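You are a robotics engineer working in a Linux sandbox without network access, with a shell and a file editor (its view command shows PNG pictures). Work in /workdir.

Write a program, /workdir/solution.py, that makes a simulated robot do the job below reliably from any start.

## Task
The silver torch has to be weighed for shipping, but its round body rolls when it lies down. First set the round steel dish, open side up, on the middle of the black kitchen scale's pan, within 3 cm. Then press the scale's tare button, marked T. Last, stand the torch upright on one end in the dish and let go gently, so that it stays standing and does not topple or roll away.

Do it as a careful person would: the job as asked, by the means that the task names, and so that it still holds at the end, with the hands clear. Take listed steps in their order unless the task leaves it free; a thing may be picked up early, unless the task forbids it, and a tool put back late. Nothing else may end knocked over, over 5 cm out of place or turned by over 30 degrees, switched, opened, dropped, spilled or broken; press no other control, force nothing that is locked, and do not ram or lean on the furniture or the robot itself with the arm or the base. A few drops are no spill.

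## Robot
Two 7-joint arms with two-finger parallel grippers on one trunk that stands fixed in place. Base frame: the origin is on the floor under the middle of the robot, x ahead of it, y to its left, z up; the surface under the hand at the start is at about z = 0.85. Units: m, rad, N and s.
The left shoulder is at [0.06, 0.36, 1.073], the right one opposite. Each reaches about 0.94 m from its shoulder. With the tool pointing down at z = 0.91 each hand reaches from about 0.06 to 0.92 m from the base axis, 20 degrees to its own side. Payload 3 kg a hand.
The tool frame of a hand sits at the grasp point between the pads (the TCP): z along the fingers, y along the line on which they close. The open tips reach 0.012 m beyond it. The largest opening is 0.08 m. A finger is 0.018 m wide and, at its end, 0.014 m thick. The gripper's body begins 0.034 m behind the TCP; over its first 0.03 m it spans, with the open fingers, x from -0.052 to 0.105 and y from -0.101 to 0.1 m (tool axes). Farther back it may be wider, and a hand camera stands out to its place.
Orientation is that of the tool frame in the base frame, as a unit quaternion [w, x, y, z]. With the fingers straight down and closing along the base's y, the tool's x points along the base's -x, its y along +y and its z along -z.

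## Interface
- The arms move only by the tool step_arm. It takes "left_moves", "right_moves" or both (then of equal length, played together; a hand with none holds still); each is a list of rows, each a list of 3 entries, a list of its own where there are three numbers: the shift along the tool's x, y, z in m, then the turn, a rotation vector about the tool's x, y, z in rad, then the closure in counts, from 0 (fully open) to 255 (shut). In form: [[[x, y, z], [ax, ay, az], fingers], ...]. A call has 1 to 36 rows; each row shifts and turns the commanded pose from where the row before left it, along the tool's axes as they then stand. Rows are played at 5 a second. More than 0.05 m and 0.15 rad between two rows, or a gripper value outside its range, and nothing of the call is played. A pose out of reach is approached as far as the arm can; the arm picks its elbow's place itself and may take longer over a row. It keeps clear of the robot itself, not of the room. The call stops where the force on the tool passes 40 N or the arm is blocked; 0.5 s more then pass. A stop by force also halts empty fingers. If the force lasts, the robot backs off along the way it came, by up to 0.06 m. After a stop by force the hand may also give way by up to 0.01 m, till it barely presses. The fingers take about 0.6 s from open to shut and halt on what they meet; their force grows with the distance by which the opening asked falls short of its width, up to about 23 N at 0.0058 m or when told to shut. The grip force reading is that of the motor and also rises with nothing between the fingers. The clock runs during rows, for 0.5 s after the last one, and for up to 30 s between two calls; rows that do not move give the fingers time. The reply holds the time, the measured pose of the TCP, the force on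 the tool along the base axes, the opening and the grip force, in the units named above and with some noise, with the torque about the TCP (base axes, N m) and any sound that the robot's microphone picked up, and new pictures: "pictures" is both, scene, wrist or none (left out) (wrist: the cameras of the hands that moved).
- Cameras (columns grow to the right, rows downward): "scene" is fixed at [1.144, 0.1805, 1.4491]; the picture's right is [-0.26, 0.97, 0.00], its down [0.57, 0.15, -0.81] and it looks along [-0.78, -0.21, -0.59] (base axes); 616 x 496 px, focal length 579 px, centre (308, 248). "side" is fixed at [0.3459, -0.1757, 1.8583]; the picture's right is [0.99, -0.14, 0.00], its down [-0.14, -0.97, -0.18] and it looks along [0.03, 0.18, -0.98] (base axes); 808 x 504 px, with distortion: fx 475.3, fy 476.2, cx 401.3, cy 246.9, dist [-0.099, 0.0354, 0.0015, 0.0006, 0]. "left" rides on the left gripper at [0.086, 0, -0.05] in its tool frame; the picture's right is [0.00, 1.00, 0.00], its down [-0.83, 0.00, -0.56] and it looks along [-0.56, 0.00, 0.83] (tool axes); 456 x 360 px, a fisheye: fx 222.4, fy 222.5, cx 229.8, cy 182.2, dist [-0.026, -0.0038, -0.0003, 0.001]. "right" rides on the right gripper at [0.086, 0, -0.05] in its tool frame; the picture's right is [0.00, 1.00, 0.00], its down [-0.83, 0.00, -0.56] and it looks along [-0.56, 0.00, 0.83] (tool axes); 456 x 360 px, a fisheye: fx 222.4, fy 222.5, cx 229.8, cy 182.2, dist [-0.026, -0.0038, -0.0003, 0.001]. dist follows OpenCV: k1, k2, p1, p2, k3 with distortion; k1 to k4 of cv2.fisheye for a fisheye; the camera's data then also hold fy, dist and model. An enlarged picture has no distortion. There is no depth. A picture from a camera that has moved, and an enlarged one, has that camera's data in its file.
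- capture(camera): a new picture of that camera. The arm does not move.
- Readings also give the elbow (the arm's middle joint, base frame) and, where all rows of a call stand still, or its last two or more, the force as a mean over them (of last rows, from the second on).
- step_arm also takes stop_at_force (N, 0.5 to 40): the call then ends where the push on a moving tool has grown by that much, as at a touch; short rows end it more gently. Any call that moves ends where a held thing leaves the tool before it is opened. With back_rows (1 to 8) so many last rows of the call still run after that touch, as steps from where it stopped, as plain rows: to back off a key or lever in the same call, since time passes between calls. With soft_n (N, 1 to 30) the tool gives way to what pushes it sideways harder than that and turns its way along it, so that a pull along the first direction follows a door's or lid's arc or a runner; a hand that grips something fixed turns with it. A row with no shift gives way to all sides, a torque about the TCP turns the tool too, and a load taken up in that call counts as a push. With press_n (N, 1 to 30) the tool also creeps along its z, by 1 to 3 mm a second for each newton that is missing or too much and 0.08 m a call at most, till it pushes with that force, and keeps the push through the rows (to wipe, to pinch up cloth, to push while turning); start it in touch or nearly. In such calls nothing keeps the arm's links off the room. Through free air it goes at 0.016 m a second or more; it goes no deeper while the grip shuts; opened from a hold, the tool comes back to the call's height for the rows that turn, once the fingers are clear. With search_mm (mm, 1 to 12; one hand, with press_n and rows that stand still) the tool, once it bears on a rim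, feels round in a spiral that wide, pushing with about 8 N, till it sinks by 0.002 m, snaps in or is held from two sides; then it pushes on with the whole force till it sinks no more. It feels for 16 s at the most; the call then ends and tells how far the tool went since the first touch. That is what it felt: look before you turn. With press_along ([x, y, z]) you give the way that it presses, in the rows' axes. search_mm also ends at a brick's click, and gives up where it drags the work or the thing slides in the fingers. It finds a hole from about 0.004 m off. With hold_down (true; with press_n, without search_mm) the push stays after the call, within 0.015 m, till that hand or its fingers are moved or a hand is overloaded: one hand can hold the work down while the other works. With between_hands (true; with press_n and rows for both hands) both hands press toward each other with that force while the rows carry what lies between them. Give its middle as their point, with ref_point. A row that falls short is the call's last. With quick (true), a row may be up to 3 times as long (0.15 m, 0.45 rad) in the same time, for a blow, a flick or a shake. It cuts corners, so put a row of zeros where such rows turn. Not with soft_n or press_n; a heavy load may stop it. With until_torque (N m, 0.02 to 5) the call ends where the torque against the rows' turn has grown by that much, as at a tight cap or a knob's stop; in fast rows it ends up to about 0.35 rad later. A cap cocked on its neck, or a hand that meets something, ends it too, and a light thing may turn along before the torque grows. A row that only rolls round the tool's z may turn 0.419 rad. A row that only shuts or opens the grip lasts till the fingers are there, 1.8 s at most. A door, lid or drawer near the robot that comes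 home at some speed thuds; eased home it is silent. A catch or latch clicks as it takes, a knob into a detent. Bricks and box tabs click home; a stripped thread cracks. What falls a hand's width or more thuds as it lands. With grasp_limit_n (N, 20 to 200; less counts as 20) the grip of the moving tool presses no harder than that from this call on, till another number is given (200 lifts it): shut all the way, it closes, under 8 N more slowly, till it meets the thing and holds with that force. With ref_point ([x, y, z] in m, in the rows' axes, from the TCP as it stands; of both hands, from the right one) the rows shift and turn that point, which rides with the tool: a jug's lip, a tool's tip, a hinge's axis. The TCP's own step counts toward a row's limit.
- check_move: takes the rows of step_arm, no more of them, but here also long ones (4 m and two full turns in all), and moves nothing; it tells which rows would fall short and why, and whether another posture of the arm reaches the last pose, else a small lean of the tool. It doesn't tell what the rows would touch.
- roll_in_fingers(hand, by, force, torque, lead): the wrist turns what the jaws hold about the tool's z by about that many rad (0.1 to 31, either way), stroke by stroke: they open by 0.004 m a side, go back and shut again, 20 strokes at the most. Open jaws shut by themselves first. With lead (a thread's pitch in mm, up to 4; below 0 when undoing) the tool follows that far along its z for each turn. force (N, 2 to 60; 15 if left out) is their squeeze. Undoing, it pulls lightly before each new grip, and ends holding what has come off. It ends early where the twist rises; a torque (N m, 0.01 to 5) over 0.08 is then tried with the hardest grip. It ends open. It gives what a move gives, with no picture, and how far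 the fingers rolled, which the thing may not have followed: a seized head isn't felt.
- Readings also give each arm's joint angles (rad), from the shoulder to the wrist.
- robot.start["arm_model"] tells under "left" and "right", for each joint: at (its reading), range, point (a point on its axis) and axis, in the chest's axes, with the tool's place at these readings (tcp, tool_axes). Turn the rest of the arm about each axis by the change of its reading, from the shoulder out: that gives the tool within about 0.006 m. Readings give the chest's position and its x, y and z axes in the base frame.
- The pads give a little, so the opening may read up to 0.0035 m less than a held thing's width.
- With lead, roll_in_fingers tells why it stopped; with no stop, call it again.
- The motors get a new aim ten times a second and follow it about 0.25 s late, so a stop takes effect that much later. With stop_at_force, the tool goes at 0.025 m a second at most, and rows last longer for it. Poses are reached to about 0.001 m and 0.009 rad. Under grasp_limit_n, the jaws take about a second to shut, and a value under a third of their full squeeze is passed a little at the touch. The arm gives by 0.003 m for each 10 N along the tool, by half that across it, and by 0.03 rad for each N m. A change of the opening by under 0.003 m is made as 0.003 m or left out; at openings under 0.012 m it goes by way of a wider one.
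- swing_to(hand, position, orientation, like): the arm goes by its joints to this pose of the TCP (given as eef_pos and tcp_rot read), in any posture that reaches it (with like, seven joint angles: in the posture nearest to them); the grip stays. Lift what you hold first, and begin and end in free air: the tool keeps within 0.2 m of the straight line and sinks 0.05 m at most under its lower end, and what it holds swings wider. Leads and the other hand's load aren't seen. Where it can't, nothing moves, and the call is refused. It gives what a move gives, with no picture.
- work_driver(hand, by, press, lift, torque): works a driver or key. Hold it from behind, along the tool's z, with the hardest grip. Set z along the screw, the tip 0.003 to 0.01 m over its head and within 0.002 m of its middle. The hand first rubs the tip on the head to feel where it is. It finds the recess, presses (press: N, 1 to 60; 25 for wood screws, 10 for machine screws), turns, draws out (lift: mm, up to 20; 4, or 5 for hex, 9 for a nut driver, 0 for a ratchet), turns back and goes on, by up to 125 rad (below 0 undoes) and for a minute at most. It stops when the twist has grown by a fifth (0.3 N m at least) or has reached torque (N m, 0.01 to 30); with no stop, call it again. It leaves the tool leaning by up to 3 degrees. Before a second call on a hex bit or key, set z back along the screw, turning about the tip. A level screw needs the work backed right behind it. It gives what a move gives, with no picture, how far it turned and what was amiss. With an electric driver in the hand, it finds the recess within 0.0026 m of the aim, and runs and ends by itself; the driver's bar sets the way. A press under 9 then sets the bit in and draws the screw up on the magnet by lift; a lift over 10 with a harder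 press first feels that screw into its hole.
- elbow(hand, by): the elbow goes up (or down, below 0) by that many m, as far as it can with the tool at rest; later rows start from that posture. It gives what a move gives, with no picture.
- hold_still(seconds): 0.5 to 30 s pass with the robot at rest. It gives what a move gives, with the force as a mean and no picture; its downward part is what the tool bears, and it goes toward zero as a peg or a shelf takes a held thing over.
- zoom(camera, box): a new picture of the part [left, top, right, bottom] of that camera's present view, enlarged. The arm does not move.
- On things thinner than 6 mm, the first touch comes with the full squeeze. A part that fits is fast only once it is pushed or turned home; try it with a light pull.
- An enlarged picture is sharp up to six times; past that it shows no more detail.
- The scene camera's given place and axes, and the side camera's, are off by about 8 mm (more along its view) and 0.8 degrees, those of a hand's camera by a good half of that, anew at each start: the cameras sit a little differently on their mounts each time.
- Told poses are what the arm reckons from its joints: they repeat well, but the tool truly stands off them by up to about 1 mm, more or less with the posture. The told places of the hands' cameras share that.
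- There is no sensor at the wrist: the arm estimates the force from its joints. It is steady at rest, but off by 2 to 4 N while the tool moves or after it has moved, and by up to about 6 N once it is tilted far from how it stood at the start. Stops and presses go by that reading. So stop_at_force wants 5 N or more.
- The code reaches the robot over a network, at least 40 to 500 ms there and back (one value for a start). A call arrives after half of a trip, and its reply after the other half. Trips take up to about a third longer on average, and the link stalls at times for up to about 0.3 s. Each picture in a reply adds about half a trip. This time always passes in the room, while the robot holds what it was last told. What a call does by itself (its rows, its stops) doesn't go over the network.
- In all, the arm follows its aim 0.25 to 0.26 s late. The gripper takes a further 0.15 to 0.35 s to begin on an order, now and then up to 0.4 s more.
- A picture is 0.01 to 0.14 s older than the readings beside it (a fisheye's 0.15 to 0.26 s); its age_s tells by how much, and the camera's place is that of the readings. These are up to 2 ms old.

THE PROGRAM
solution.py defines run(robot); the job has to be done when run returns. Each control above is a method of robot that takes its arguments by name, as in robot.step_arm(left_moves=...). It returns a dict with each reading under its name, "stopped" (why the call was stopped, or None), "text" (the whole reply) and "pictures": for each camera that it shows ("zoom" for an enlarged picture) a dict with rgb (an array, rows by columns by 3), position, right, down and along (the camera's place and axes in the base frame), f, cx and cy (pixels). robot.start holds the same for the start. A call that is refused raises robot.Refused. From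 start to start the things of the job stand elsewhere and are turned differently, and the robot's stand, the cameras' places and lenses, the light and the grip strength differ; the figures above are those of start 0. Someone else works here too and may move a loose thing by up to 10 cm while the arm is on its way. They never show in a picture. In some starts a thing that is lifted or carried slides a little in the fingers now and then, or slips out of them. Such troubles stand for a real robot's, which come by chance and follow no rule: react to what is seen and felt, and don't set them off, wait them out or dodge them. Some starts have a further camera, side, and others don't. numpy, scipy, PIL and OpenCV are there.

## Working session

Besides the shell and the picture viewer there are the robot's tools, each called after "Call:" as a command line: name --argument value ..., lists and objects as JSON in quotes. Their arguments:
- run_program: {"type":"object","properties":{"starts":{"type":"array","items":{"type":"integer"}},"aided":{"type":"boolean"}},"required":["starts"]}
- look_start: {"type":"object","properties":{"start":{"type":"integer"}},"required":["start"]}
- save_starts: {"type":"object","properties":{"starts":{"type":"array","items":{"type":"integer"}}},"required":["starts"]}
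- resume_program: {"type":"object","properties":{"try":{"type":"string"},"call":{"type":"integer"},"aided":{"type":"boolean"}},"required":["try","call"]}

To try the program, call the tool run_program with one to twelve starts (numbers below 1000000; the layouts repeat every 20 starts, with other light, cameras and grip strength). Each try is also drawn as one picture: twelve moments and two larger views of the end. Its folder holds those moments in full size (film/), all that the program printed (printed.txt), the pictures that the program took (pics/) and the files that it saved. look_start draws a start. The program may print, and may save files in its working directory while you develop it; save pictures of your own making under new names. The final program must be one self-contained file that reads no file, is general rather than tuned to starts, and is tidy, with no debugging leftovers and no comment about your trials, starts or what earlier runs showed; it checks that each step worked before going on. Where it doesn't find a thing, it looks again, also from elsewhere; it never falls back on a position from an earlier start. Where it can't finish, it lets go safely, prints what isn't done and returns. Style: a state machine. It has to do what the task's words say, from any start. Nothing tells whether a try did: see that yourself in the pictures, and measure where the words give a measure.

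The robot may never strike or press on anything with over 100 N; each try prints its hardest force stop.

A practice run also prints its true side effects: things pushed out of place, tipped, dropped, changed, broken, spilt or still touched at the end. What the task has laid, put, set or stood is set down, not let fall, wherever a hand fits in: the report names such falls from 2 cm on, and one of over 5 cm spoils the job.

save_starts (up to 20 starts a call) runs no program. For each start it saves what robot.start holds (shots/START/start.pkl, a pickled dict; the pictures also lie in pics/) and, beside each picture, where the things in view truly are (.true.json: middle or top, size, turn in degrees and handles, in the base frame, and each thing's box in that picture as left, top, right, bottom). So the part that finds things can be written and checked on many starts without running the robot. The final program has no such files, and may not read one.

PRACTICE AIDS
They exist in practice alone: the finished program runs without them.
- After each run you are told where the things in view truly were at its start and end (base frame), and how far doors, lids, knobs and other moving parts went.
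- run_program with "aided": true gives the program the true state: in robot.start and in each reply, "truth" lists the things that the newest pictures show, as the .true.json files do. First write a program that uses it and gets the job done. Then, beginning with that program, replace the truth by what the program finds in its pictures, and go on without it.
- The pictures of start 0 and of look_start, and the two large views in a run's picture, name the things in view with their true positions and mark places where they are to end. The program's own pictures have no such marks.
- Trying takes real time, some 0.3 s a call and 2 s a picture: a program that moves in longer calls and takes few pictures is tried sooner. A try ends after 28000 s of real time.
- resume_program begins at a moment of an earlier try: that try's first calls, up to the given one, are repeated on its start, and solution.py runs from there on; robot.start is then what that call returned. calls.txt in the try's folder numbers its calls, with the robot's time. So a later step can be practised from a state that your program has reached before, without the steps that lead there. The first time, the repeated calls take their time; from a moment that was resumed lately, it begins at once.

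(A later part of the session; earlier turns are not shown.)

```bash
cd /workdir/dev/src; cat f_sight.py g_job.py; cat ../recorder.py ../stats.py; cat /tmp/inj1.py
```

```text
# ---------------------------------------------------------------------------- finding the things

def spun_like(thing, place, other):
    """A round thing looks the same however it is spun about its axis: spin it to match other."""
    if thing is Scale:
        return place
    if thing is Torch and lean(place) > Torch.UPRIGHT:
        other = Torch.LYING
    return place @ turn(z=heading((inverse(place) @ other)[:3, 0]))


def is_propped(thing, place):
    """Whether a pose is both tilted and raised, as when the thing lies on something's edge."""
    rest = min(thing.RESTING, key=lambda rest: abs(lean(rest) - lean(place)))
    return abs(lean(rest) - lean(place)) > 0.06 and place[2, 3] > TABLE + rest[2, 3] + 0.006


class Sight:
    """Takes pictures with the hand cameras and keeps track of where the things are."""
    FLAT = (0.005, 0.005, 0, 0, 0, 0.06)              # spreads for refine()
    FREE = (0.005, 0.005, 0.006, 0.08, 0.08, 0.06)
    CERTAIN = 0.1                                     # so far over SURE, a match ends the search

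    def __init__(self, robot, hands):
        self.robot, self.hands = robot, hands
        self.room, self.places = Room(), {}
        for hand in hands:
            self.room.carve(self._wide_view(hand, robot.start["pictures"][hand.side]))

    def _view(self, hand, picture):
        balls = np.vstack([each.balls() for each in self.hands])
        return View(picture, balls, hand.pose @ hand.mount[1] @ inverse(hand.pose))

    def _wide_view(self, hand, picture):
        if hand.width > 0.079:
            hand.mount = max(hand.mount, mount_correction(picture, hand.pose), key=lambda m: m[0])
        return self._view(hand, picture)

    def look(self, hand):
        return self._wide_view(hand, self.robot.capture(camera=hand.side)["pictures"][hand.side])

    def enlarge(self, views, point, radius):
        """An enlarged picture round a point, from the hand that sees it best. views: by hand."""
        ring = point + circle(radius, 0, Dish.ROUND)[0][None]

        def merit(hand):
            view = views[hand]
            return view.sees(ring, view.project(ring)).mean() / np.linalg.norm(point - view.eye)

        hand = max(views, key=merit)
        view = views[hand]
        half = np.clip(radius * view.camera["f"] / np.linalg.norm(point - view.eye), 25, 150)
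        centre = np.clip(view.project(point), half, np.array(view.rgb.shape[1::-1]) - half)
        box = [int(value) for value in (*(centre - half), *(centre + half))]
        return self._view(hand, self.robot.zoom(camera=hand.side, box=box)["pictures"]["zoom"])

    def _spots(self, thing, views, near=None, radius=None):
        """Points on the table, scale or dish at which the thing might rest."""
        grid = table_grid()
        if near is None:
            pixels = [view.project(grid) for view in views]
            bare = np.any([view.sees(grid, at) & (sample(view.bare, at) > 0.5)
                           for view, at in zip(views, pixels)], 0)
            top = self.room.relief()[0]
            taken = ndimage.binary_dilation(~bare & top, iterations=7)
            spots = grid[ndimage.binary_erosion(taken, iterations=5, border_value=1) & top]
        else:
            spots = grid[np.linalg.norm(grid[..., :2] - place_of(near)[:2], axis=-1) < radius]
        if thing is not Scale:
            spots[Scale.covers(self.places[Scale], spots), 2] += Scale.TOP
        if thing is Torch:
            dish = place_of(self.places[Dish])
            inside = np.linalg.norm(spots[:, :2] - dish[:2], axis=1) < Dish.FLOOR_RADIUS
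            spots[inside, 2] = dish[2] + Dish.FLOOR
        return pose(spots)

    def _search(self, thing, views, spots, attitudes, spread, count=4, apart=(0.5, 0.025)):
        return search(thing, np.concatenate(spots[:, None] @ attitudes), views, spread, count, apart)

    def _best_fit(self, thing, views, near, radius):
        """The best match and pose of the thing round a pose: at rest, or else propped up."""
        spots = self._spots(thing, views, near, radius)
        score, place = self._search(thing, views, spots, thing.RESTING, self.FLAT)[0]
        print("fit", thing.NAME, round(score, 2), np.round(place_of(place), 3), round(lean(place), 2))
        if score < thing.SURE + self.CERTAIN and thing.PROPPED is not None:
            fits = [refine(thing, start, views, self.FREE) for start in (place, near)]
            fits += self._search(thing, views, spots, thing.PROPPED, self.FREE, 2)
            fits = [fit for fit in fits if is_propped(thing, fit[1])]
            for f in fits: print("loose", thing.NAME, round(f[0], 2), np.round(place_of(f[1]), 3), round(lean(f[1]), 2))
            better = [fit for fit in fits if fit[0] > max(score, thing.SURE) + 0.07]
            score, place = max([(score, place), *better], key=lambda fit: fit[0])
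        return score, spun_like(thing, place, near)

    def _accept(self, thing, score, place):
        if score < thing.SURE:
            raise Trouble(f"the {thing.NAME} was not found")
        self.places[thing] = place

    def _candidates(self, thing, views):
        """Where the thing was last, and then the likeliest places on the whole table."""
        if thing in self.places:
            yield self.places[thing]
        spots = self._spots(thing, views)
        for _, place in self._search(thing, views, spots, thing.RESTING, self.FLAT, 6, (3, 0.06)):
            yield place

    def find(self, thing, views):
        """Search the table, and judge each candidate in an enlarged picture. views: by hand."""
        fits = []
        for place in self._candidates(thing, list(views.values())):
            enlarged = self.enlarge(views, place_of(place), 0.14)
            fits.append(self._best_fit(thing, [enlarged], place, 0.06))
            if fits[-1][0] > thing.SURE + self.CERTAIN:
                break
        self._accept(thing, *max(fits, key=lambda fit: fit[0]))

    def track(self, thing, hand, radius):
        """See from close by where exactly the thing is now."""
        before, view = self.places[thing], self.look(hand)
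        score, place = self._best_fit(thing, [view], before, radius)
        if score < thing.SURE:
            enlarged = self.enlarge({hand: view}, place_of(before), 0.09)
            score, place = max((score, place), self._best_fit(thing, [enlarged], before, radius),
                               key=lambda fit: fit[0])
        self._accept(thing, score + self.CERTAIN * near_to(place, before, 0.012, 0.1), place)

    def grip_on(self, shape, hand, grip):
        """The hand's grip on what it holds, which may have slid or swung in the fingers."""
        views, tools = [self.look(hand)], hand.pose @ shape.SLIPS
        tool = tools[match(shape, tools @ inverse(grip), views, 0.0015).argmax()]
        score, seen = refine(shape, tool @ inverse(grip), views, shape.PLAY, tool)
        unmoved = match(shape, hand.pose @ inverse(grip), views)
        print("held", round(score, 2), round(float(unmoved), 2), place_of(inverse(hand.pose) @ seen).round(4), rotvec(inverse(hand.pose) @ seen @ grip).round(2))
        if max(score, unmoved) < shape.SURE - self.CERTAIN:
            raise Trouble(f"it cannot be seen how the {shape.NAME} lies in the fingers")
        return inverse(seen) @ hand.pose if score > max(shape.SURE, unmoved + 0.1) else grip


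# ---------------------------------------------------------------------------- the job

Task = collections.namedtuple("Task", "thing goal family held")


def torch_task(torch, spot):
    """The task of standing the torch on a spot."""
    goal = spot @ Torch.STANDING
    if lean(torch) < Torch.UPRIGHT:
        return Task(Torch, goal, standing_torch_routes(torch, goal), Torch)
    return Task(Torch, goal, lying_torch_routes(torch, goal), HeldTorch)


class Job:
    """The state machine. Each state is a method that returns the next state."""
    LOOKOUTS = ((0.40, 0.25, 1.17), (0.52, 0.17, 1.19), (0.36, 0.38, 1.16), (0.64, 0.30, 1.2))
    MOST_ROUNDS, HIGHEST_COST = 36, 1000

    def __init__(self, robot):
        self.robot = robot
        self.hands = [Hand(robot, side) for side in ("left", "right")]
        self.sight = Sight(robot, self.hands)
        self.places = self.sight.places
        self.hand = self.hands[0]         # the hand at work
        self.task = self.plan = None
        self.torch_spot = None            # where the torch goes while it is in the way in the dish
        self.settled = set()              # the things that a hand has set down at their goals
        self.presses = self.clicks = 0    # of the tare button, since the dish was set down
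        self.tared = False
        self.setbacks = 0                 # in the present step
        self.rounds = self.failed_surveys = self.landings = 0

    def run(self):
        state = self.survey
        while state:
            print("--", state.__name__)
            try:
                state = state()
            except (Trouble, self.robot.Refused) as trouble:
                print(f"Setback in {state.__name__}: {trouble}")
                self.rounds += 1
                self.setbacks += 1
                state = self.recover if self.rounds < self.MOST_ROUNDS else self.give_up

    # ------------------------------------------------------------------------ what is done

    def pan(self):
        return self.places[Scale] @ shift(z=Scale.TOP)

    def dish_done(self):
        return (Dish in self.settled and lean(self.places[Dish]) < 0.15
                and distance(self.places[Dish], self.pan()) < (0.027 if self.tared else 0.018))

    def torch_done(self):
        return (Torch in self.settled and lean(self.places[Torch]) < Torch.UPRIGHT
                and distance(self.places[Torch], self.places[Dish]) < Dish.FLOOR_RADIUS - Torch.HEAD)

    def holding(self):
        if self.task is None or self.task.goal is None or self.hand.closure < 255:
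            return False
        least, most = self.task.thing.HELD_WIDTH
        return least < self.hand.width < most

    def check_grip(self):
        """See that the thing is still held, and how; returns its pose."""
        thing = self.task.thing
        if not self.holding():
            raise Trouble(f"the {thing.NAME} has slipped out")
        grip = self.sight.grip_on(self.task.held, self.hand, self.plan.grip)
        self.plan = self.plan._replace(grip=grip)
        self.places[thing] = self.hand.pose @ inverse(grip)
        return self.places[thing]

    # ------------------------------------------------------------------------ states

    def survey(self):
        """Look over the table with both hands; after a failure, from somewhere else."""
        lookout = self.LOOKOUTS[self.failed_surveys % len(self.LOOKOUTS)]
        self.failed_surveys += 1
        for hand in sorted(self.hands, key=lambda each: each is not self.hand):
            hand.go_to(hand.station(*lookout))
        views = {hand: self.sight.look(hand) for hand in self.hands}
        for view in views.values():
            self.sight.room.carve(view)
        for thing in (Scale, Dish, Torch):
            self.sight.find(thing, views)
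        self.failed_surveys -= 1
        display = apply(self.places[Scale], np.array([[*np.mean(Scale.DISPLAY, 1), Scale.TOP]]))[0]
        glyphs = count_glyphs(self.sight.enlarge(views, display, 0.05), self.places[Scale])
        print("glyphs", glyphs)
        if self.presses and not self.tared:
            self.tared = glyphs == len("0g") or self.clicks > 1
        return self.choose

    def choose(self):
        """Pick the first step that is not done yet."""
        dish, torch = self.places[Dish], self.places[Torch]
        if self.dish_done() and self.tared and self.torch_done():
            return self.finish
        self.rounds += 1
        if self.rounds >= self.MOST_ROUNDS:
            return self.give_up
        in_dish = distance(torch, dish) < Dish.RIM
        if not in_dish:
            self.torch_spot = at_height(pose(place_of(torch)), TABLE)
        if self.dish_done() and self.tared:
            self.task = torch_task(torch, pose(place_of(dish)) @ shift(z=Dish.FLOOR))
        elif in_dish and self.torch_spot is not None:
            self.task = torch_task(torch, self.torch_spot)
        elif self.dish_done():
            self.task = Task(Scale, None, button_routes, None)
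        else:
            self.task = Task(Dish, self.pan(), dish_routes(dish, self.pan()), Dish)
        return self.approach

    def approach(self):
        """Plan the step for both hands, and bring the better one high over the thing."""
        thing, goal, family, _ = self.task
        start, plans = self.places[thing], []
        for hand, other in (self.hands, self.hands[::-1]):
            obstacles = Obstacles(self.sight.room, self.places, thing, other.parked_balls())
            plan = best_plan(hand, thing, start, goal, family, obstacles, self.setbacks)
            plans.append((plan, other))
        self.plan, other = min(plans, key=lambda entry: entry[0].cost)
        print("plan", [round(p.cost, 1) for p, _ in plans], self.plan.joints.round(1), place_of(self.plan.grip).round(3),
              [(*place_of(w).round(2).tolist(), round(np.degrees(heading(w[:3, 0] + w[:3, 2])))) for w in self.plan.way[-3:]])
        if self.plan.cost > self.HIGHEST_COST:
            raise Trouble(f"neither hand has a clear way to the {thing.NAME}")
        self.hand = hand = self.plan.hand
        other.go_to(other.station(*Hand.PARKING))
        hand.withdraw()
        route = tool_route(start, goal, self.plan.grip, self.plan.way)
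        hand.swing(route[0], self.plan.joints)
        if not hand.can_reach(*route[1:]):
            raise Trouble(f"the planned way with the {thing.NAME} is out of reach")
        return self.close_in

    def close_in(self):
        """Come down in two stages, and see at each that the thing is where the plan has it."""
        thing, hand = self.task.thing, self.hand
        planned = self.places[thing]
        for stage, opening, radius in ((HOVER, 0.08, 0.12), (shift(z=-0.045), thing.OPENING, 0.04)):
            hand.grip(opening)
            hand.move(self.places[thing] @ self.plan.grip @ stage)
            self.sight.track(thing, hand, radius)
            if not near_to(planned, self.places[thing], 0.02, 0.2):
                print(f"The {thing.NAME} is not where it was seen before.")
                return self.choose
        return self.press if thing is Scale else self.take

    def take(self):
        thing, hand = self.task.thing, self.hand
        grasp = self.places[thing] @ self.plan.grip
        hand.move(grasp @ shift(z=-0.04), grasp, stride=0.005, stop_at_force=8)
        self.settled.discard(thing)
        self.landings = 0
        if thing is Dish:
            self.tared, self.presses, self.clicks = False, 0, 0
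        hand.grip(0)
        if not self.holding():
            raise Trouble(f"the fingers missed the {thing.NAME}")
        return self.carry

    def carry(self):
        """Lift the thing and bring it, the right way up, near its goal."""
        self.hand.move(*[step @ self.plan.grip for step in self.plan.way[:-1]], stride=0.03)
        self.check_grip()
        return self.align

    def align(self):
        """Hold the thing upright over its goal, making up for any sliding in the fingers."""
        for _ in range(3):
            above = self.plan.way[-1]
            self.hand.move(above @ self.plan.grip, stride=0.02)
            error = inverse(above) @ self.check_grip()
            if np.linalg.norm(place_of(error)) < 0.005 and lean(error) < 0.04:
                break
        return self.set_down

    def set_down(self):
        """Lower the thing till it is felt, and seen, to stand on what is to bear it."""
        goal = self.task.goal
        self.hand.touch_down(self.plan.way[-1][2, 3] - goal[2, 3] + 0.014, 0.0015)
        place = self.check_grip()
        print("touch", round(place[2, 3] - goal[2, 3], 4), round(lean(place), 3))
        if abs(place[2, 3] - goal[2, 3]) < 0.008 and lean(place) < 0.08:
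            return self.release
        self.landings += 1
        if self.landings > 2:
            raise Trouble(f"the {self.task.thing.NAME} does not come to stand")
        self.hand.move(shift(z=0.03) @ self.hand.pose, stride=0.01)
        return self.align

    def release(self):
        thing = self.task.thing
        self.hand.grip(thing.OPENING)
        self.settled.add(thing)
        self.setbacks = 0
        return self.survey

    def press(self):
        """Press the tare button with shut fingers; the next survey reads the display."""
        hand = self.hand
        hand.move(shift(z=0.01) @ self.places[Scale] @ self.plan.grip, stride=0.005, stop_at_force=8)
        reply = hand.touch_down(0.02, 0.001, force=7)
        print("press", round(hand.pose[2, 3], 4), "click" in reply["text"])
        self.presses, self.setbacks = self.presses + 1, 0
        self.clicks += "click" in reply["text"]
        return self.survey

    def recover(self):
        """Put back what is still held, free the fingers and look again."""
        self.let_go()
        return self.survey

    def let_go(self):
        hand = self.hand
        if self.holding() and hand.trail:
            hand.put_back()
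        if self.task and self.task.goal is not None and hand.closure == 255:
            hand.grip(self.task.thing.OPENING)

    def finish(self):
        print("Done: the dish is on the pan, the scale is tared and the torch stands in the dish.")

    def give_up(self):
        try:
            self.let_go()
            self.hand.withdraw()
        except (Trouble, self.robot.Refused) as trouble:
            print(f"The hand could not be brought clear: {trouble}")
        steps = (("dish on the pan", self.dish_done()), ("tare", self.tared),
                 ("torch standing in the dish", self.torch_done()))
        missing = [name for name, done in steps if not done]
        print("Not done:", ", ".join(missing) or "the last check that all still stands")


def run(robot):
    Job(robot).run()


# ---- development only: records every call, and keeps the printed detail in a file
import pickle as _pickle, builtins as _b
_lines = []
def print(*a):
    _lines.append('[%d] ' % (len(REC.log) - 1) + ' '.join(str(x) for x in a))
    if str(a[0])[:1].isupper(): _b.print(*a)
class _Rec:
    def __init__(s, robot):
        s._r = robot; s.start = robot.start; s.Refused = robot.Refused; s.log = [('start', {}, robot.start)]
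    def __getattr__(s, name):
        f = getattr(s._r, name)
        def g(**kw):
            try: d = f(**kw)
            except s.Refused as e:
                s.log.append((name, kw, {'refused': str(e)})); raise
            s.log.append((name, kw, d)); return d
        return g
_run = run
def run(robot):
    global REC
    REC = _Rec(robot)
    try: _run(REC)
    finally:
        open('detail.txt', 'w').write('\n'.join(_lines) + '\n')
        for n, kw, d in REC.log:
            for p in (d.get('pictures') or {}).values():
                if 'rgb' in p: p['png'] = cv2.imencode('.png', np.ascontiguousarray(p.pop('rgb')))[1]
        _pickle.dump(REC.log, open('log.pkl', 'wb'))
import sys,re,glob,numpy as np,collections
S=collections.defaultdict(list)
for f in sorted(sum([glob.glob('/workdir/runs/%s*/detail.txt'%p) for p in sys.argv[1:]],[])):
    st=None; name=f.split('/')[-2][9:]; n=0
    for l in open(f):
        w=l.split()
        if len(w)<3: continue
        tag=name+w[0]
        if w[1]=='--': st=w[2]; n=0
        elif w[1] in('fit','loose'): n+=w[1]=='fit'; S[w[1],st+(str(n) if st=='close_in' else ''),w[2]].append((float(w[3]),tag))
        elif w[1]=='held': S['held',st].append((float(w[2]),tag))
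        elif w[1]=='touch': S['touch dz',].append((float(w[2])*1000,tag)); S['touch lean',].append((float(w[3]),tag))
        elif w[1]=='press': S['press',w[3]].append((float(w[2]),tag))
        elif w[1]=='glyphs': S['glyphs',w[2]].append((0,tag))
        elif w[1]=='plan': S['plan',].append((min(float(x) for x in re.findall(r'float64\((.*?)\)',l)),tag))
for k in sorted(S):
    v=sorted(S[k]); print(*k,'n=%d'%len(v),'low',' '.join('%g@%s'%x for x in v[:3]),'med %g'%v[len(v)//2][0],'max %g@%s'%v[-1])

# ---- development only: the dish is set down off the middle first, with the torch stood in it
_pan = Job.pan
_fake = {'on': True}
def pan(self):
    if self.torch_done(): _fake['on'] = False
    return _pan(self) @ shift(x=0.012 * _fake['on'], y=0.03 * _fake['on'])
Job.pan = pan
```

Call:
run_program --starts '[53,57,59,66]' --aided true

```text
start 53: the program ran to its end; ended at 761 s after 415 calls; force stops 0; side effects: none; picture: runs/014_start53/film.png
truly, at the start (base frame, m): steel parts dish middle [0.391, 0.077, 0.871], turned -112.0 degrees; kitchen scale pan top [0.678, 0.081, 0.868], turned -87.0 degrees; kitchen scale tare button middle [0.577, 0.02, 0.869], slid to -0.0 (shut 0.0, open 0.002); torch middle [0.469, -0.224, 0.872], turned -71.0 degrees; parts dish top [0.391, 0.077, 0.864], turned -112.0 degrees; ink pad middle [0.64, -0.19, 0.858], turned -94.0 degrees; rubber stamp middle [0.58, -0.09, 0.889], turned -82.0 degrees; pencil middle [0.823, -0.167, 0.927], turned -90.0 degrees; index card middle [0.58, -0.37, 0.851], turned -85.0 degrees; pencil middle [0.837, -0.167, 0.927], turned -90.0 degrees; grey laptop right key middle [0.675, 0.373, 0.873], slid to -0.0 (shut 0.0, open 0.002); pen middle [0.64, 0.22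, 0.855], turned -10.0 degrees; grey laptop end key middle [0.693, 0.373, 0.873], slid to -0.0 (shut 0.0, open 0.002); grey laptop down key middle [0.675, 0.391, 0.873], slid to -0.0 (shut 0.0, open 0.002); grey laptop pgdn key middle [0.71, 0.373, 0.873], slid to -0.0 (shut 0.0, open 0.002); grey laptop pgup key middle [0.728, 0.373, 0.873], slid to -0.0 (shut 0.0, open 0.002)
truly, at the end (base frame, m): steel parts dish middle [0.681, 0.079, 0.889], turned -114.0 degrees; kitchen scale pan top [0.678, 0.081, 0.868], turned -87.0 degrees; kitchen scale tare button middle [0.577, 0.02, 0.869], slid to -0.0 (shut 0.0, open 0.002); torch middle [0.511, -0.001, 0.872], turned 137.0 degrees; parts dish top [0.681, 0.079, 0.882], turned -114.0 degrees; rubber stamp middle [0.583, -0.093, 0.889], turned -86.0 degrees; demo flyer middle [0.435, 0.47, 0.85], its own corners [[0.351, 0.373, 0.85], [0.498, 0.358, 0.85], [0.52, 0.567, 0.85], [0.372, 0.582, 0.85]], 100% lying open; kitchen scale middle [0.66, 0.08, 0.859], turned -87.0 degrees; ink pad middle [0.64, -0.19, 0.858], turned -94.0 degrees; pencil middle [0.823, -0.167, 0.927], turned -90.0 degrees; pencil middle [0.837, -0.167, 0.927], turned -90.0 degrees; pen middle [0.64, 0.22, 0.855], turned -10.0 degrees; pen pot middle [0.83, -0.15, 0.899], turned -90.0 degrees
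truly, parts that move: kitchen scale tare button slides from 0 (shut) to 2 (open) mm: -0 at the start, -0 to 1.5 on the way, -0 at the end; grey laptop right key slides from 0 (shut) to 2 (open) mm: -0 at the start, -0 to -0 on the way, -0 at the end; grey laptop end key slides from 0 (shut) to 2 (open) mm: -0 at the start, -0 to -0 on the way, -0 at the end; grey laptop down key slides from 0 (shut) to 2 (open) mm: -0 at the start, -0 to -0 on the way, -0 at the end; grey laptop pgdn key slides from 0 (shut) to 2 (open) mm: -0 at the start, -0 to -0 on the way, -0 at the end; grey laptop pgup key slides from 0 (shut) to 2 (open) mm: -0 at the start, -0 to -0 on the way, -0 at the end; grey laptop up key slides from 0 (shut) to 2 (open) mm: -0 at the start, -0 to -0 on the way, -0 at the end; grey laptop left key slides from 0 (shut) to 2 (open) mm: -0 at the start, -0 to -0 on the way, -0 at the end
 torch was not found
Setback in carry: stopped in row 6 (right hand): the held thing left the tool; the commanded pose is now the measured one
Setback in carry: stopped in row 5 (right hand): the held thing left the tool; the commanded pose is now the measured one
Setback in carry: stopped in row 4 (left hand): the held thing left the tool; the commanded pose is now the measured one
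Setback in carry: stopped in row 4 (right hand): the held thing left the tool; the commanded pose is now the measured one
Setback in carry: stopped in row 36 (right hand): the held thing left the tool; the commanded pose is now the measured one
Setback in close_in: the torch was not found
Setback in take: stopped in row 8 (left hand): the force on the tool changed by as much as was asked; the commanded pose now lies on the row's line, as far along as the tool got
Setback in take: stopped in row 8 (right hand): the force on the tool changed by as much as was asked; the commanded pose now lies on the row's line, as far along as the tool got
Setback in take: stopped in row 8 (right hand): the force on the tool changed by as much as was asked; the commanded pose now lies on the row's line, as far along as the tool got
Setback in take: stopped in row 7 (right hand): the force on the tool changed by as much as was asked; the commanded pose now lies on the row's line, as far along as the tool got
Setback in take: stopped in row 9 (left hand): the force on the tool changed by as much as was asked; the commanded pose now lies on the row's line, as far along as the tool got
Setback in take: stopped in row 8 (right hand): the force on the tool changed by as much as was asked; the commanded pose now lies on the row's line, as far along as the tool got
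Setback in take: stopped in row 7 (right hand): the force on the tool changed by as much as was asked; the commanded pose now lies on the row's line, as far along as the tool got
Setback in take: stopped in row 8 (right hand): the force on the tool changed by as much as was asked; the commanded pose now lies on the row's line, as far along as the tool got
Setback in take: stopped in row 9 (left hand): the force on the tool changed by as much as was asked; the commanded pose now lies on the row's line, as far along as the tool got
Setback in take: stopped in row 7 (right hand): the force on the tool changed by as much as was asked; the commanded pose now lies on the row's line, as far along as the tool got
Not done: torch standing in the dish

start 57: the program ran to its end; ended at 195 s after 128 calls; force stops 0; side effects: none; picture: runs/014_start57/film.png
truly, at the start (base frame, m): steel parts dish middle [0.363, 0.098, 0.871], turned -90.0 degrees; kitchen scale pan top [0.628, 0.081, 0.868], turned -87.0 degrees; kitchen scale tare button middle [0.527, 0.02, 0.869], slid to -0.0 (shut 0.0, open 0.002); torch middle [0.341, -0.342, 0.872], turned -113.0 degrees; parts dish top [0.363, 0.098, 0.864], turned -90.0 degrees; pen middle [0.59, 0.22, 0.855], turned -10.0 degrees; grey laptop right key middle [0.625, 0.373, 0.873], slid to -0.0 (shut 0.0, open 0.002); grey laptop end key middle [0.643, 0.373, 0.873], slid to -0.0 (shut 0.0, open 0.002); grey laptop pgdn key middle [0.66, 0.373, 0.873], slid to -0.0 (shut 0.0, open 0.002); grey laptop pgup key middle [0.678, 0.373, 0.873], slid to -0.0 (shut 0.0, open 0.002); grey laptop down key middle [0.625, 0.391, 0.873], slid to -0.0 (shut 0.0, open 0.002); grey laptop home key middle [0.696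, 0.374, 0.873], slid to -0.0 (shut 0.0, open 0.002); kitchen scale middle [0.61, 0.08, 0.859], turned -87.0 degrees; grey laptop delete key middle [0.711, 0.373, 0.873], slid to -0.0 (shut 0.0, open 0.002); grey laptop backslash key middle [0.678, 0.396, 0.873], slid to -0.0 (shut 0.0, open 0.002); grey laptop enter key middle [0.66, 0.402, 0.873], slid to -0.0 (shut 0.0, open 0.002)
truly, at the end (base frame, m): steel parts dish middle [0.621, 0.082, 0.889], turned -111.0 degrees; kitchen scale pan top [0.628, 0.081, 0.868], turned -87.0 degrees; kitchen scale tare button middle [0.527, 0.02, 0.869], slid to -0.0 (shut 0.0, open 0.002); torch middle [0.614, 0.077, 0.964], turned 36.0 degrees; parts dish top [0.621, 0.082, 0.882], turned -111.0 degrees; rubber stamp middle [0.53, -0.09, 0.889], turned -82.0 degrees; ink pad middle [0.59, -0.19, 0.858], turned -94.0 degrees; pen middle [0.59, 0.22, 0.855], turned -10.0 degrees; kitchen scale middle [0.61, 0.08, 0.859], turned -87.0 degrees; lid middle [0.54, -0.51, 1.06], turned -70.0 degrees; pencil middle [0.773, -0.167, 0.927], turned -90.0 degrees; pencil middle [0.787, -0.167, 0.927], turned -90.0 degrees; grey laptop right key middle [0.625, 0.373, 0.873], slid to -0.0 (shut 0.0, open 0.002); index card middle [0.53, -0.37, 0.851], turned -85.0 degrees; grey laptop end key middle [0.643, 0.373, 0.873], slid to -0.0 (shut 0.0, open 0.002); pen pot middle [0.78, -0.15, 0.899], turned -90.0 degrees
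truly, parts that move: kitchen scale tare button slides from 0 (shut) to 2 (open) mm: -0 at the start, -0 to 1.6 on the way, -0 at the end; grey laptop right key slides from 0 (shut) to 2 (open) mm: -0 at the start, -0 to -0 on the way, -0 at the end; grey laptop end key slides from 0 (shut) to 2 (open) mm: -0 at the start, -0 to -0 on the way, -0 at the end; grey laptop pgdn key slides from 0 (shut) to 2 (open) mm: -0 at the start, -0 to -0 on the way, -0 at the end; grey laptop pgup key slides from 0 (shut) to 2 (open) mm: -0 at the start, -0 to -0 on the way, -0 at the end; grey laptop down key slides from 0 (shut) to 2 (open) mm: -0 at the start, -0 to -0 on the way, -0 at the end; grey laptop home key slides from 0 (shut) to 2 (open) mm: -0 at the start, -0 to -0 on the way, -0 at the end; grey laptop delete key slides from 0 (shut) to 2 (open) mm: -0 at the start, -0 to -0 on the way, -0 at the end
Setback in take: stopped in row 12 (right hand): the force on the tool changed by as much as was asked; the commanded pose now lies on the row's line, as far along as the tool got
Setback in survey: the torch was not found
Done: the dish is on the pan, the scale is tared and the torch stands in the dish.

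start 59: the program ran to its end; ended at 157 s after 97 calls; force stops 0; side effects: none; picture: runs/014_start59/film.png
truly, at the start (base frame, m): steel parts dish middle [0.405, 0.205, 0.871], turned 101.0 degrees; kitchen scale pan top [0.678, 0.131, 0.868], turned -87.0 degrees; kitchen scale tare button middle [0.577, 0.071, 0.869], slid to -0.0 (shut 0.0, open 0.002); torch middle [0.473, -0.37, 0.872], turned -103.0 degrees; parts dish top [0.405, 0.205, 0.864], turned 101.0 degrees; grey laptop right key middle [0.675, 0.423, 0.873], slid to -0.0 (shut 0.0, open 0.002); grey laptop down key middle [0.675, 0.441, 0.873], slid to -0.0 (shut 0.0, open 0.002); grey laptop end key middle [0.692, 0.423, 0.873], slid to -0.0 (shut 0.0, open 0.002); rubber stamp middle [0.58, -0.04, 0.889], turned -82.0 degrees; grey laptop up key middle [0.674, 0.459, 0.873], slid to -0.0 (shut 0.0, open 0.002); grey laptop pgdn key middle [0.71, 0.423, 0.873], slid to -0.0 (shut 0.0, open 0.002); grey laptop shift key middle [0.692, 0.457, 0.873], slid to -0.0 (shut 0.0, open 0.002); pen middle [0.64, 0.27, 0.855], turned -10.0 degrees; grey laptop left key middle [0.674, 0.477, 0.873], slid to -0.0 (shut 0.0, open 0.002); grey laptop enter key middle [0.71, 0.452, 0.873], slid to -0.0 (shut 0.0, open 0.002); grey laptop ctrl key middle [0.674, 0.494, 0.873], slid to -0.0 (shut 0.0, open 0.002)
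truly, at the end (base frame, m): steel parts dish middle [0.68, 0.13, 0.889], turned 66.0 degrees; kitchen scale pan top [0.678, 0.131, 0.868], turned -87.0 degrees; kitchen scale tare button middle [0.577, 0.071, 0.869], slid to -0.0 (shut 0.0, open 0.002); torch middle [0.68, 0.124, 0.964], turned 54.0 degrees; parts dish top [0.68, 0.13, 0.882], turned 66.0 degrees; lid middle [0.59, -0.46, 1.06], turned -70.0 degrees; water bottle middle [0.59, -0.46, 0.956], turned -70.0 degrees; index card middle [0.58, -0.32, 0.851], turned -85.0 degrees; pen middle [0.64, 0.27, 0.855], turned -10.0 degrees; ink pad middle [0.64, -0.14, 0.858], turned -94.0 degrees; rubber stamp middle [0.58, -0.04, 0.889], turned -82.0 degrees; demo flyer middle [0.435, 0.52, 0.85], its own corners [[0.35, 0.423, 0.85], [0.498, 0.408, 0.85], [0.52, 0.617, 0.85], [0.372, 0.632, 0.85]], 100% lying open; kitchen scale middle [0.66, 0.13, 0.859], turned -87.0 degrees; grey laptop right key middle [0.675, 0.423, 0.873], slid to -0.0 (shut 0.0, open 0.002); grey laptop down key middle [0.675, 0.441, 0.873], slid to -0.0 (shut 0.0, open 0.002)
truly, parts that move: kitchen scale tare button slides from 0 (shut) to 2 (open) mm: -0 at the start, -0 to 1.6 on the way, -0 at the end; grey laptop right key slides from 0 (shut) to 2 (open) mm: -0 at the start, -0 to -0 on the way, -0 at the end; grey laptop down key slides from 0 (shut) to 2 (open) mm: -0 at the start, -0 to -0 on the way, -0 at the end; grey laptop end key slides from 0 (shut) to 2 (open) mm: -0 at the start, -0 to -0 on the way, -0 at the end; grey laptop up key slides from 0 (shut) to 2 (open) mm: -0 at the start, -0 to -0 on the way, -0 at the end; grey laptop pgdn key slides from 0 (shut) to 2 (open) mm: -0 at the start, -0 to -0 on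 the way, -0 at the end; grey laptop shift key slides from 0 (shut) to 2 (open) mm: -0 at the start, -0 to -0 on the way, -0 at the end; grey laptop left key slides from 0 (shut) to 2 (open) mm: -0 at the start, -0 to -0 on the way, -0 at the end
The torch is not where it was seen before.
Done: the dish is on the pan, the scale is tared and the torch stands in the dish.

start 66: the program ran to its end; ended at 171 s after 109 calls; force stops 0; side effects: none; picture: runs/014_start66/film.png
truly, at the start (base frame, m): steel parts dish middle [0.434, 0.144, 0.871], turned -105.0 degrees; kitchen scale pan top [0.728, 0.131, 0.868], turned -87.0 degrees; kitchen scale tare button middle [0.627, 0.07, 0.869], slid to -0.0 (shut 0.0, open 0.002); torch middle [0.48, -0.302, 0.872], turned 135.0 degrees; parts dish top [0.434, 0.144, 0.864], turned -105.0 degrees; lid middle [0.64, -0.46, 1.06], turned -70.0 degrees; index card middle [0.63, -0.32, 0.851], turned -85.0 degrees; water bottle middle [0.64, -0.46, 0.956], turned -70.0 degrees; ink pad middle [0.69, -0.14, 0.858], turned -94.0 degrees; rubber stamp middle [0.63, -0.04, 0.889], turned -82.0 degrees; pencil middle [0.873, -0.117, 0.927], turned -90.0 degrees; pen middle [0.69, 0.27, 0.855], turned -10.0 degrees; pencil middle [0.887, -0.117, 0.927], turned -90.0 degrees; kitchen scale middle [0.71, 0.13, 0.859], turned -87.0 degrees; pen pot middle [0.88, -0.1, 0.899], turned -90.0 degrees; leaflet tray middle [0.9, -0.35, 0.882], turned -92.0 degrees
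truly, at the end (base frame, m): steel parts dish middle [0.733, 0.132, 0.889], turned -73.0 degrees; kitchen scale pan top [0.728, 0.131, 0.868], turned -87.0 degrees; kitchen scale tare button middle [0.627, 0.07, 0.869], slid to -0.0 (shut 0.0, open 0.002); torch middle [0.73, 0.135, 0.964], turned -12.0 degrees; parts dish top [0.733, 0.132, 0.882], turned -73.0 degrees; lid middle [0.64, -0.46, 1.06], turned -70.0 degrees; water bottle middle [0.64, -0.46, 0.956], turned -70.0 degrees; index card middle [0.63, -0.32, 0.851], turned -85.0 degrees; pen middle [0.69, 0.27, 0.855], turned -10.0 degrees; demo flyer middle [0.485, 0.52, 0.85], its own corners [[0.401, 0.423, 0.85], [0.548, 0.408, 0.85], [0.57, 0.617, 0.85], [0.423, 0.632, 0.85]], 100% lying open; rubber stamp middle [0.63, -0.04, 0.889], turned -82.0 degrees; ink pad middle [0.69, -0.14, 0.858], turned -94.0 degrees
truly, parts that move: kitchen scale tare button slides from 0 (shut) to 2 (open) mm: -0 at the start, -0 to 1.5 on the way, -0 at the end; grey laptop right key slides from 0 (shut) to 2 (open) mm: -0 at the start, -0 to -0 on the way, -0 at the end; grey laptop down key slides from 0 (shut) to 2 (open) mm: -0 at the start, -0 to -0 on the way, -0 at the end; grey laptop end key slides from 0 (shut) to 2 (open) mm: -0 at the start, -0 to -0 on the way, -0 at the end; grey laptop up key slides from 0 (shut) to 2 (open) mm: -0 at the start, -0 to -0 on the way, -0 at the end; grey laptop pgdn key slides from 0 (shut) to 2 (open) mm: -0 at the start, -0 to -0 on the way, -0 at the end; grey laptop left key slides from 0 (shut) to 2 (open) mm: -0 at the start, -0 to -0 on the way, -0 at the end; grey laptop pgup key slides from 0 (shut) to 2 (open) mm: -0 at the start, -0 to -0 on the way, -0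 at the end
Setback in carry: stopped in row 4 (right hand): the held thing left the tool; the commanded pose is now the measured one
Done: the dish is on the pan, the scale is tared and the torch stands in the dish.
```

```bash
cd /workdir; cut -c1-230 runs/014_start53/detail.txt | grep -v '\-\- ' | head -170; cat /tmp/rd.py /tmp/p.py /tmp/q.py
```

```text
[7] fit scale 0.85 [0.68  0.083 0.85 ] 0.0
[8] fit dish 0.75 [0.391 0.077 0.85 ] 0.0
[9] fit torch 0.6 [ 0.465 -0.224  0.869] 1.61
[10] glyphs 2
[10] plan [np.float64(78.3), np.float64(78.4)] [ 0.1 -0.6  0.2  2.4  0.4  1.3 -0. ] [0.021 0.063 0.031] [(0.54, 0.06, 0.96, 7), (0.68, 0.08, 0.96, 7), (0.68, 0.08, 0.89, 7)]
[15] fit dish 0.64 [0.391 0.076 0.85 ] 0.0
[18] fit dish 0.52 [0.392 0.077 0.85 ] 0.0
[22] held 0.64 0.47 [ 0.0063 -0.0531  0.0487] [-0.03 -0.02  0.  ]
[24] held 0.6 0.54 [ 0.0063 -0.0525  0.0495] [-0.    0.01  0.03]
[26] held 0.61 0.61 [ 0.0058 -0.0529  0.0492] [ 0.   -0.01 -0.01]
[26] touch 0.0029 0.005
[35] fit scale 0.7 [0.68  0.083 0.85 ] 0.0
[36] fit dish 0.67 [0.684 0.08  0.868] 0.0
[37] fit torch 0.58 [ 0.465 -0.223  0.869] 1.61
[38] glyphs 4
[38] plan [np.float64(65.0), np.float64(65.0)] [ 0.5  0.2  0.1  1.6 -0.   1.3 -1.8] [-0.104 -0.056  0.033] []
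[43] fit scale 0.71 [0.681 0.083 0.85 ] 0.0
[46] fit scale 0.62 [0.68  0.082 0.85 ] 0.0
[48] press 0.8816 True
[56] fit scale 0.68 [0.68  0.082 0.85 ] 0.0
[57] fit dish 0.65 [0.684 0.08  0.868] 0.0
[58] fit torch 0.62 [ 0.465 -0.224  0.869] 1.61
[59] glyphs 2
[59] plan [np.float64(42.7), np.float64(40.7)] [ 0.7 -0.4 -0.2  2.2 -0.2  1.3  1.8] [-0.001  0.     0.023] [(0.43, 0.15, 0.95, -38), (0.43, 0.15, 1.04, -38), (0.68, 0.08, 1.01, -38)]
[64] fit torch 0.43 [ 0.468 -0.223  0.869] 1.61
[64] loose torch 0.36 [ 0.464 -0.218  0.88 ] 1.5
[67] fit torch 0.14 [ 0.45  -0.266  0.869] 1.61
[67] loose torch 0.22 [ 0.448 -0.26   0.878] 1.51
[67] loose torch 0.33 [ 0.441 -0.223  0.895] 1.12
[67] loose torch 0.25 [ 0.482 -0.241  0.891] 1.76
[68] fit torch 0.13 [ 0.448 -0.254  0.869] 1.61
[68] loose torch 0.22 [ 0.45  -0.274  0.875] 1.5
[68] loose torch 0.14 [ 0.473 -0.226  0.876] 1.46
[68] loose torch 0.32 [ 0.457 -0.263  0.889] 1.43
[68] loose torch 0.21 [ 0.487 -0.259  0.884] 1.38
[68] Setback in close_in: the torch was not found
[76] fit scale 0.68 [0.68  0.082 0.85 ] 0.0
[77] fit dish 0.67 [0.684 0.08  0.868] 0.0
[78] fit torch 0.23 [ 0.452 -0.286  0.869] 1.61
[79] fit torch 0.62 [ 0.458 -0.313  0.869] 1.61
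[80] glyphs 2
[80] plan [np.float64(31.1), np.float64(28.7)] [ 0.5 -0.5 -0.2  2.3 -0.3  1.3  1.8] [-0.001  0.     0.013] [(0.43, 0.12, 0.92, -43), (0.43, 0.12, 1.01, -43), (0.68, 0.08, 1.01, -43)]
[85] fit torch 0.47 [ 0.461 -0.313  0.869] 1.61
[88] fit torch 0.47 [ 0.462 -0.313  0.869] 1.61
[91] Setback in carry: stopped in row 6 (right hand): the held thing left the tool; the commanded pose is now the measured one
[100] fit scale 0.69 [0.68  0.082 0.85 ] 0.0
[101] fit dish 0.66 [0.684 0.08  0.868] 0.0
[102] fit torch 0.72 [ 0.479 -0.252  0.869] 1.61
[103] glyphs 2
[103] plan [np.float64(43.1), np.float64(42.2)] [ 0.5 -0.4 -0.1  2.3 -0.2  1.3  1.5] [-0.001  0.     0.013] [(0.42, -0.03, 0.91, -42), (0.42, -0.03, 1.01, -42), (0.68, 0.08, 1.01, -42)]
[108] fit torch 0.37 [ 0.481 -0.251  0.869] 1.61
[109] fit torch 0.67 [ 0.482 -0.25   0.869] 1.61
[112] fit torch 0.47 [ 0.482 -0.251  0.869] 1.61
[115] Setback in carry: stopped in row 5 (right hand): the held thing left the tool; the commanded pose is now the measured one
[124] fit scale 0.69 [0.68  0.082 0.85 ] 0.0
[125] fit dish 0.68 [0.684 0.079 0.868] 0.0
[126] fit torch 0.72 [ 0.475 -0.249  0.869] 1.61
[127] glyphs 2
[127] plan [np.float64(27.6), np.float64(29.0)] [ 0.1  0.6  1.2  1.4 -0.6  1.3  0.3] [-0.001  0.     0.02 ] [(0.39, 0.06, 0.95, 8), (0.39, 0.06, 1.04, 8), (0.68, 0.08, 1.01, 8)]
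[132] fit torch 0.41 [ 0.479 -0.248  0.869] 1.61
[135] fit torch 0.4 [ 0.479 -0.248  0.869] 1.61
[136] fit torch 0.41 [ 0.479 -0.248  0.869] 1.61
[139] Setback in carry: stopped in row 4 (left hand): the held thing left the tool; the commanded pose is now the measured one
[148] fit scale 0.58 [0.675 0.081 0.85 ] 0.0
[149] fit scale 0.7 [0.681 0.081 0.85 ] 0.0
[150] fit dish 0.67 [0.685 0.078 0.868] 0.0
[151] fit torch 0.66 [ 0.444 -0.258  0.869] 1.61
[152] glyphs 2
[152] plan [np.float64(19.0), np.float64(17.4)] [-0.8 -1.   0.9  2.3  0.6  1.5  0.8] [-0.001  0.     0.019] [(0.47, 0.27, 0.94, -20), (0.47, 0.27, 1.03, -20), (0.68, 0.08, 1.01, -20)]
[157] fit torch 0.46 [ 0.447 -0.257  0.869] 1.61
[160] fit torch 0.46 [ 0.447 -0.258  0.869] 1.61
[163] Setback in carry: stopped in row 4 (right hand): the held thing left the tool; the commanded pose is now the measured one
[172] fit scale 0.6 [0.675 0.081 0.85 ] 0.0
[173] fit scale 0.71 [0.68  0.081 0.85 ] 0.0
[174] fit dish 0.68 [0.684 0.079 0.868] 0.0
[175] fit torch 0.63 [ 0.432 -0.26   0.869] 1.61
[176] glyphs 2
[176] plan [np.float64(21.1), np.float64(16.3)] [-0.9 -1.1  0.9  2.4  0.6  1.5  0.8] [-0.001  0.     0.013] [(0.47, 0.04, 0.91, -42), (0.47, 0.04, 1.01, -42), (0.68, 0.08, 1.01, -42)]
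[181] fit torch 0.45 [ 0.435 -0.259  0.869] 1.61
[184] fit torch 0.49 [ 0.436 -0.259  0.869] 1.61
[187] Setback in carry: stopped in row 36 (right hand): the held thing left the tool; the commanded pose is now the measured one
[196] fit scale 0.68 [0.68  0.081 0.85 ] 0.0
[197] fit dish 0.7 [0.684 0.079 0.868] 0.0
[198] fit torch 0.08 [ 0.472 -0.323  0.869] 1.61
[198] loose torch 0.11 [ 0.433 -0.312  0.915] 1.99
[199] fit torch 0.57 [ 0.505 -0.001  0.869] 1.61
[200] glyphs 2
[200] plan [np.float64(19.7), np.float64(30.1)] [-0.2  0.6  1.2  1.4 -0.5  1.7 -2.9] [-0.001  0.     0.021] [(0.49, 0.04, 0.98, 22), (0.49, 0.04, 1.07, 22), (0.68, 0.08, 1.01, 22)]
[205] fit torch 0.36 [ 0.512 -0.004  0.869] 1.61
[205] loose torch 0.19 [0.577 0.062 0.883] 1.31
[206] fit torch 0.65 [ 0.512 -0.004  0.869] 1.61
[209] fit torch 0.38 [0.499 0.009 0.869] 1.61
[209] loose torch 0.46 [0.501 0.026 0.892] 1.83
[210] fit torch 0.36 [ 0.511 -0.003  0.869] 1.61
[210] loose torch 0.3 [0.494 0.028 0.884] 1.81
[210] Setback in close_in: the torch was not found
[218] fit scale 0.68 [0.68  0.081 0.85 ] 0.0
[219] fit dish 0.67 [0.684 0.079 0.868] 0.0
[220] fit torch 0.55 [ 0.505 -0.001  0.869] 1.61
[221] glyphs 2
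[221] plan [np.float64(28.0), np.float64(35.3)] [ 0.1  0.3  0.7  1.5 -0.2  1.6 -3.1] [-0.001  0.     0.013] [(0.45, 0.25, 0.98, 41), (0.45, 0.25, 1.07, 41), (0.68, 0.08, 1.01, 41)]
[226] fit torch 0.39 [ 0.512 -0.004  0.869] 1.61
[227] fit torch 0.53 [ 0.51  -0.003  0.869] 1.61
[230] fit torch 0.46 [ 0.512 -0.004  0.869] 1.61
[230] loose torch 0.39 [0.499 0.021 0.89 ] 1.9
[230] loose torch 0.36 [0.504 0.008 0.888] 1.35
[231] Setback in take: stopped in row 8 (left hand): the force on the tool changed by as much as was asked; the commanded pose now lies on the row's line, as far along as the tool got
[239] fit scale 0.68 [0.68  0.082 0.85 ] 0.0
[240] fit dish 0.68 [0.684 0.079 0.868] 0.0
[241] fit torch 0.59 [ 0.506 -0.001  0.869] 1.61
[242] glyphs 2
[242] plan [np.float64(31.5), np.float64(25.9)] [-0.3  0.2  0.9  1.7  0.1  1.4 -1.7] [-0.001  0.     0.013] [(0.55, 0.21, 0.94, -1), (0.55, 0.21, 1.03, -1), (0.68, 0.08, 1.01, -1)]
[247] fit torch 0.5 [ 0.51  -0.005  0.869] 1.61
[247] loose torch 0.26 [0.574 0.052 0.881] 1.44
[250] fit torch 0.42 [0.5   0.005 0.869] 1.61
[250] loose torch 0.39 [0.498 0.028 0.888] 1.84
[251] Setback in take: stopped in row 8 (right hand): the force on the tool changed by as much as was asked; the commanded pose now lies on the row's line, as far along as the tool got
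[259] fit scale 0.68 [0.68  0.082 0.85 ] 0.0
[260] fit dish 0.68 [0.684 0.08  0.868] 0.0
[261] fit torch 0.52 [ 0.511 -0.003  0.869] 1.61
[262] glyphs 2
[262] plan [np.float64(33.9), np.float64(27.5)] [-0.6  0.3  1.3  1.7 -0.1  1.4 -1.6] [-0.001  0.     0.013] [(0.48, 0.04, 0.96, -19), (0.48, 0.04, 1.05, -19), (0.68, 0.08, 1.01, -19)]
[267] fit torch 0.45 [ 0.51  -0.005  0.869] 1.61
[267] loose torch 0.2 [0.576 0.053 0.884] 1.5
[270] fit torch 0.42 [0.5   0.005 0.869] 1.61
[270] loose torch 0.37 [ 0.528 -0.029  0.888] 1.37
[271] Setback in take: stopped in row 8 (right hand): the force on the tool changed by as much as was asked; the commanded pose now lies on the row's line, as far along as the tool got
[279] fit scale 0.68 [0.68  0.081 0.85 ] 0.0
[280] fit dish 0.68 [0.684 0.079 0.868] 0.0
[281] fit torch 0.57 [ 0.505 -0.001  0.869] 1.61
[282] glyphs 2
[282] plan [np.float64(39.2), np.float64(33.7)] [-0.5  0.2  1.2  1.7 -0.   1.4 -1.7] [-0.001  0.     0.013] [(0.49, 0.15, 0.95, 9), (0.49, 0.15, 1.04, 9), (0.68, 0.08, 1.01, 9)]
[287] fit torch 0.48 [ 0.51  -0.005  0.869] 1.61
[287] loose torch 0.25 [0.574 0.051 0.881] 1.39
[290] fit torch 0.46 [ 0.51  -0.005  0.869] 1.61
[290] loose torch 0.41 [0.497 0.029 0.888] 1.84
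[291] Setback in take: stopped in row 7 (right hand): the force on the tool changed by as much as was asked; the commanded pose now lies on the row's line, as far along as the tool got
[299] fit scale 0.68 [0.68  0.081 0.85 ] 0.0
[300] fit dish 0.67 [0.684 0.079 0.868] 0.0
[301] fit torch 0.57 [ 0.506 -0.001  0.869] 1.61
[302] glyphs 2
[302] plan [np.float64(26.3), np.float64(37.4)] [ 0.   0.4  0.8  1.5 -0.2  1.6 -3.1] [-0.001  0.     0.013] [(0.45, -0.05, 0.97, 12), (0.45, -0.05, 1.06, 12), (0.68, 0.08, 1.01, 12)]
[307] fit torch 0.35 [ 0.511 -0.004  0.869] 1.61
[307] loose torch 0.16 [0.577 0.024 0.892] 1.37
[308] fit torch 0.54 [ 0.511 -0.003  0.869] 1.61
[311] fit torch 0.45 [ 0.512 -0.004  0.869] 1.61
[311] loose torch 0.35 [0.5   0.015 0.883] 1.4
[312] Setback in take: stopped in row 9 (left hand): the force on the tool changed by as much as was asked; the commanded pose now lies on the row's line, as far along as the tool got
[320] fit scale 0.68 [0.68  0.082 0.85 ] 0.0
[321] fit dish 0.67 [0.684 0.079 0.868] 0.0
[322] fit torch 0.58 [ 0.505 -0.001  0.869] 1.61
[323] glyphs 2
[323] plan [np.float64(33.8), np.float64(26.3)] [-0.   0.1  0.6  1.7  0.1  1.4 -1.8] [-0.001  0.     0.013] [(0.53, 0.0, 0.97, -33), (0.53, 0.0, 1.06, -33), (0.68, 0.08, 1.01, -33)]
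[328] fit torch 0.48 [ 0.51  -0.005  0.869] 1.61
[328] loose torch 0.24 [0.574 0.051 0.882] 1.4
[331] fit torch 0.45 [ 0.51  -0.004  0.869] 1.61
[331] loose torch 0.42 [0.498 0.03  0.888] 1.84
[332] Setback in take: stopped in row 8 (right hand): the force on the tool changed by as much as was asked; the commanded pose now lies on the row's line, as far along as the tool got
[340] fit scale 0.67 [0.68  0.082 0.85 ] 0.0
[341] fit dish 0.68 [0.684 0.079 0.868] 0.0
[342] fit torch 0.58 [ 0.505 -0.001  0.869] 1.61
[343] glyphs 2
[343] plan [np.float64(36.0), np.float64(24.3)] [ 1.3  0.1 -0.7  1.7  0.3  1.4 -1.9] [-0.001  0.     0.013] [(0.54, -0.07, 0.98, -33), (0.54, -0.07, 1.07, -33), (0.68, 0.08, 1.01, -33)]
[348] fit torch 0.46 [ 0.51  -0.005  0.869] 1.61
[348] loose torch 0.25 [0.574 0.052 0.886] 1.5
[351] fit torch 0.44 [ 0.509 -0.005  0.869] 1.61
[351] loose torch 0.4 [0.496 0.029 0.888] 1.84
[351] loose torch 0.23 [0.502 0.007 0.888] 1.31
[352] Setback in take: stopped in row 7 (right hand): the force on the tool changed by as much as was asked; the commanded pose now lies on the row's line, as far along as the tool got
[360] fit scale 0.68 [0.68  0.082 0.85 ] 0.0
import sys; sys.path.insert(0,'/workdir/dev')
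from off import *
import glob
r=glob.glob('/workdir/runs/'+sys.argv[1])[0]; log=load_log(r)
for i in [int(x) for x in sys.argv[2].split(',')]:
    n,kw,d,b,T=log[i]
    side=kw.get('hand') or ('left' if 'left_moves' in kw else 'right')
    k={a:(len(v) if a.endswith('moves') else np.round(v,2).tolist() if isinstance(v,list) else v) for a,v in kw.items()}
    print(i,n,k,d.get('refused'),(d.get('stopped') or '')[:40],*[(x,d.get(side+'_'+x)) for x in('eef_pos','ft_force','width','joint angles')])
import sys; sys.path.insert(0,'/workdir/dev')
from off import *
r=glob=None
import glob
r=glob.glob('/workdir/runs/'+sys.argv[1])[0]; want=[int(x) for x in sys.argv[2].split(',')]
log=load_log(r); ims=[]
for i,k,v,T in cal_views(r):
    if i in want:
        side=log[i][1].get('camera',k); H=tool_of(log,i,side)
        t=T.get('torch'); 
        if t: print(i,k,side,'torch',np.round(t['centre'],3),t['yaw'],t['tilt'],'in hand',apply(inverse(H),np.array([t['centre']]))[0], 'tool',place_of(H), 'zaxis',H[:3,2])
        im=cv2.resize(v.rgb[:,:,::-1],(456,360) if k!='zoom' else (360,360)).copy(); 
        if k=='zoom': im=np.pad(im,((0,0),(48,48),(0,0)))
        cv2.putText(im,str(i),(2,14),0,0.5,(0,255,255)); ims.append(im)
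cv2.imwrite('/tmp/x.png',mont(ims,int(sys.argv[3]) if len(sys.argv)>3 else 3))
import sys; sys.path.insert(0,'/workdir/dev')
from off import *
want=sys.argv[1].split(','); ims=[]
for n,k,v,tp in all_views('*',lambda n,k,e,tp:n.split('start')[1] in want):
    p=tp[Torch]; s,q=refine(Torch,p,[v],(0.003,0.003,0,0,0,0.03))
    fit,share=v.support(Torch,q[None],0.001)
    print(n,k,'%.2f'%s,(fit/np.maximum(share,0.75))[0].round(2),share[0].round(1),(place_of(q)-place_of(p)))
    c=v.project(place_of(p)); sc=1 if k=='zoom' else 2
    im=draw(v,[(Torch,q)],sc,edges=len(sys.argv)>2,mask=False); im=np.pad(im,((250,250),(250,250),(0,0))); x,y=(c*sc).astype(int)+250
    im=im[y-200:y+200,x-170:x+170].copy(); cv2.putText(im,n[9:],(2,14),0,0.5,(0,0,255)); ims.append(im)
cv2.imwrite('/tmp/x.png',mont(ims,4))grep: warning: stray \ before -
```

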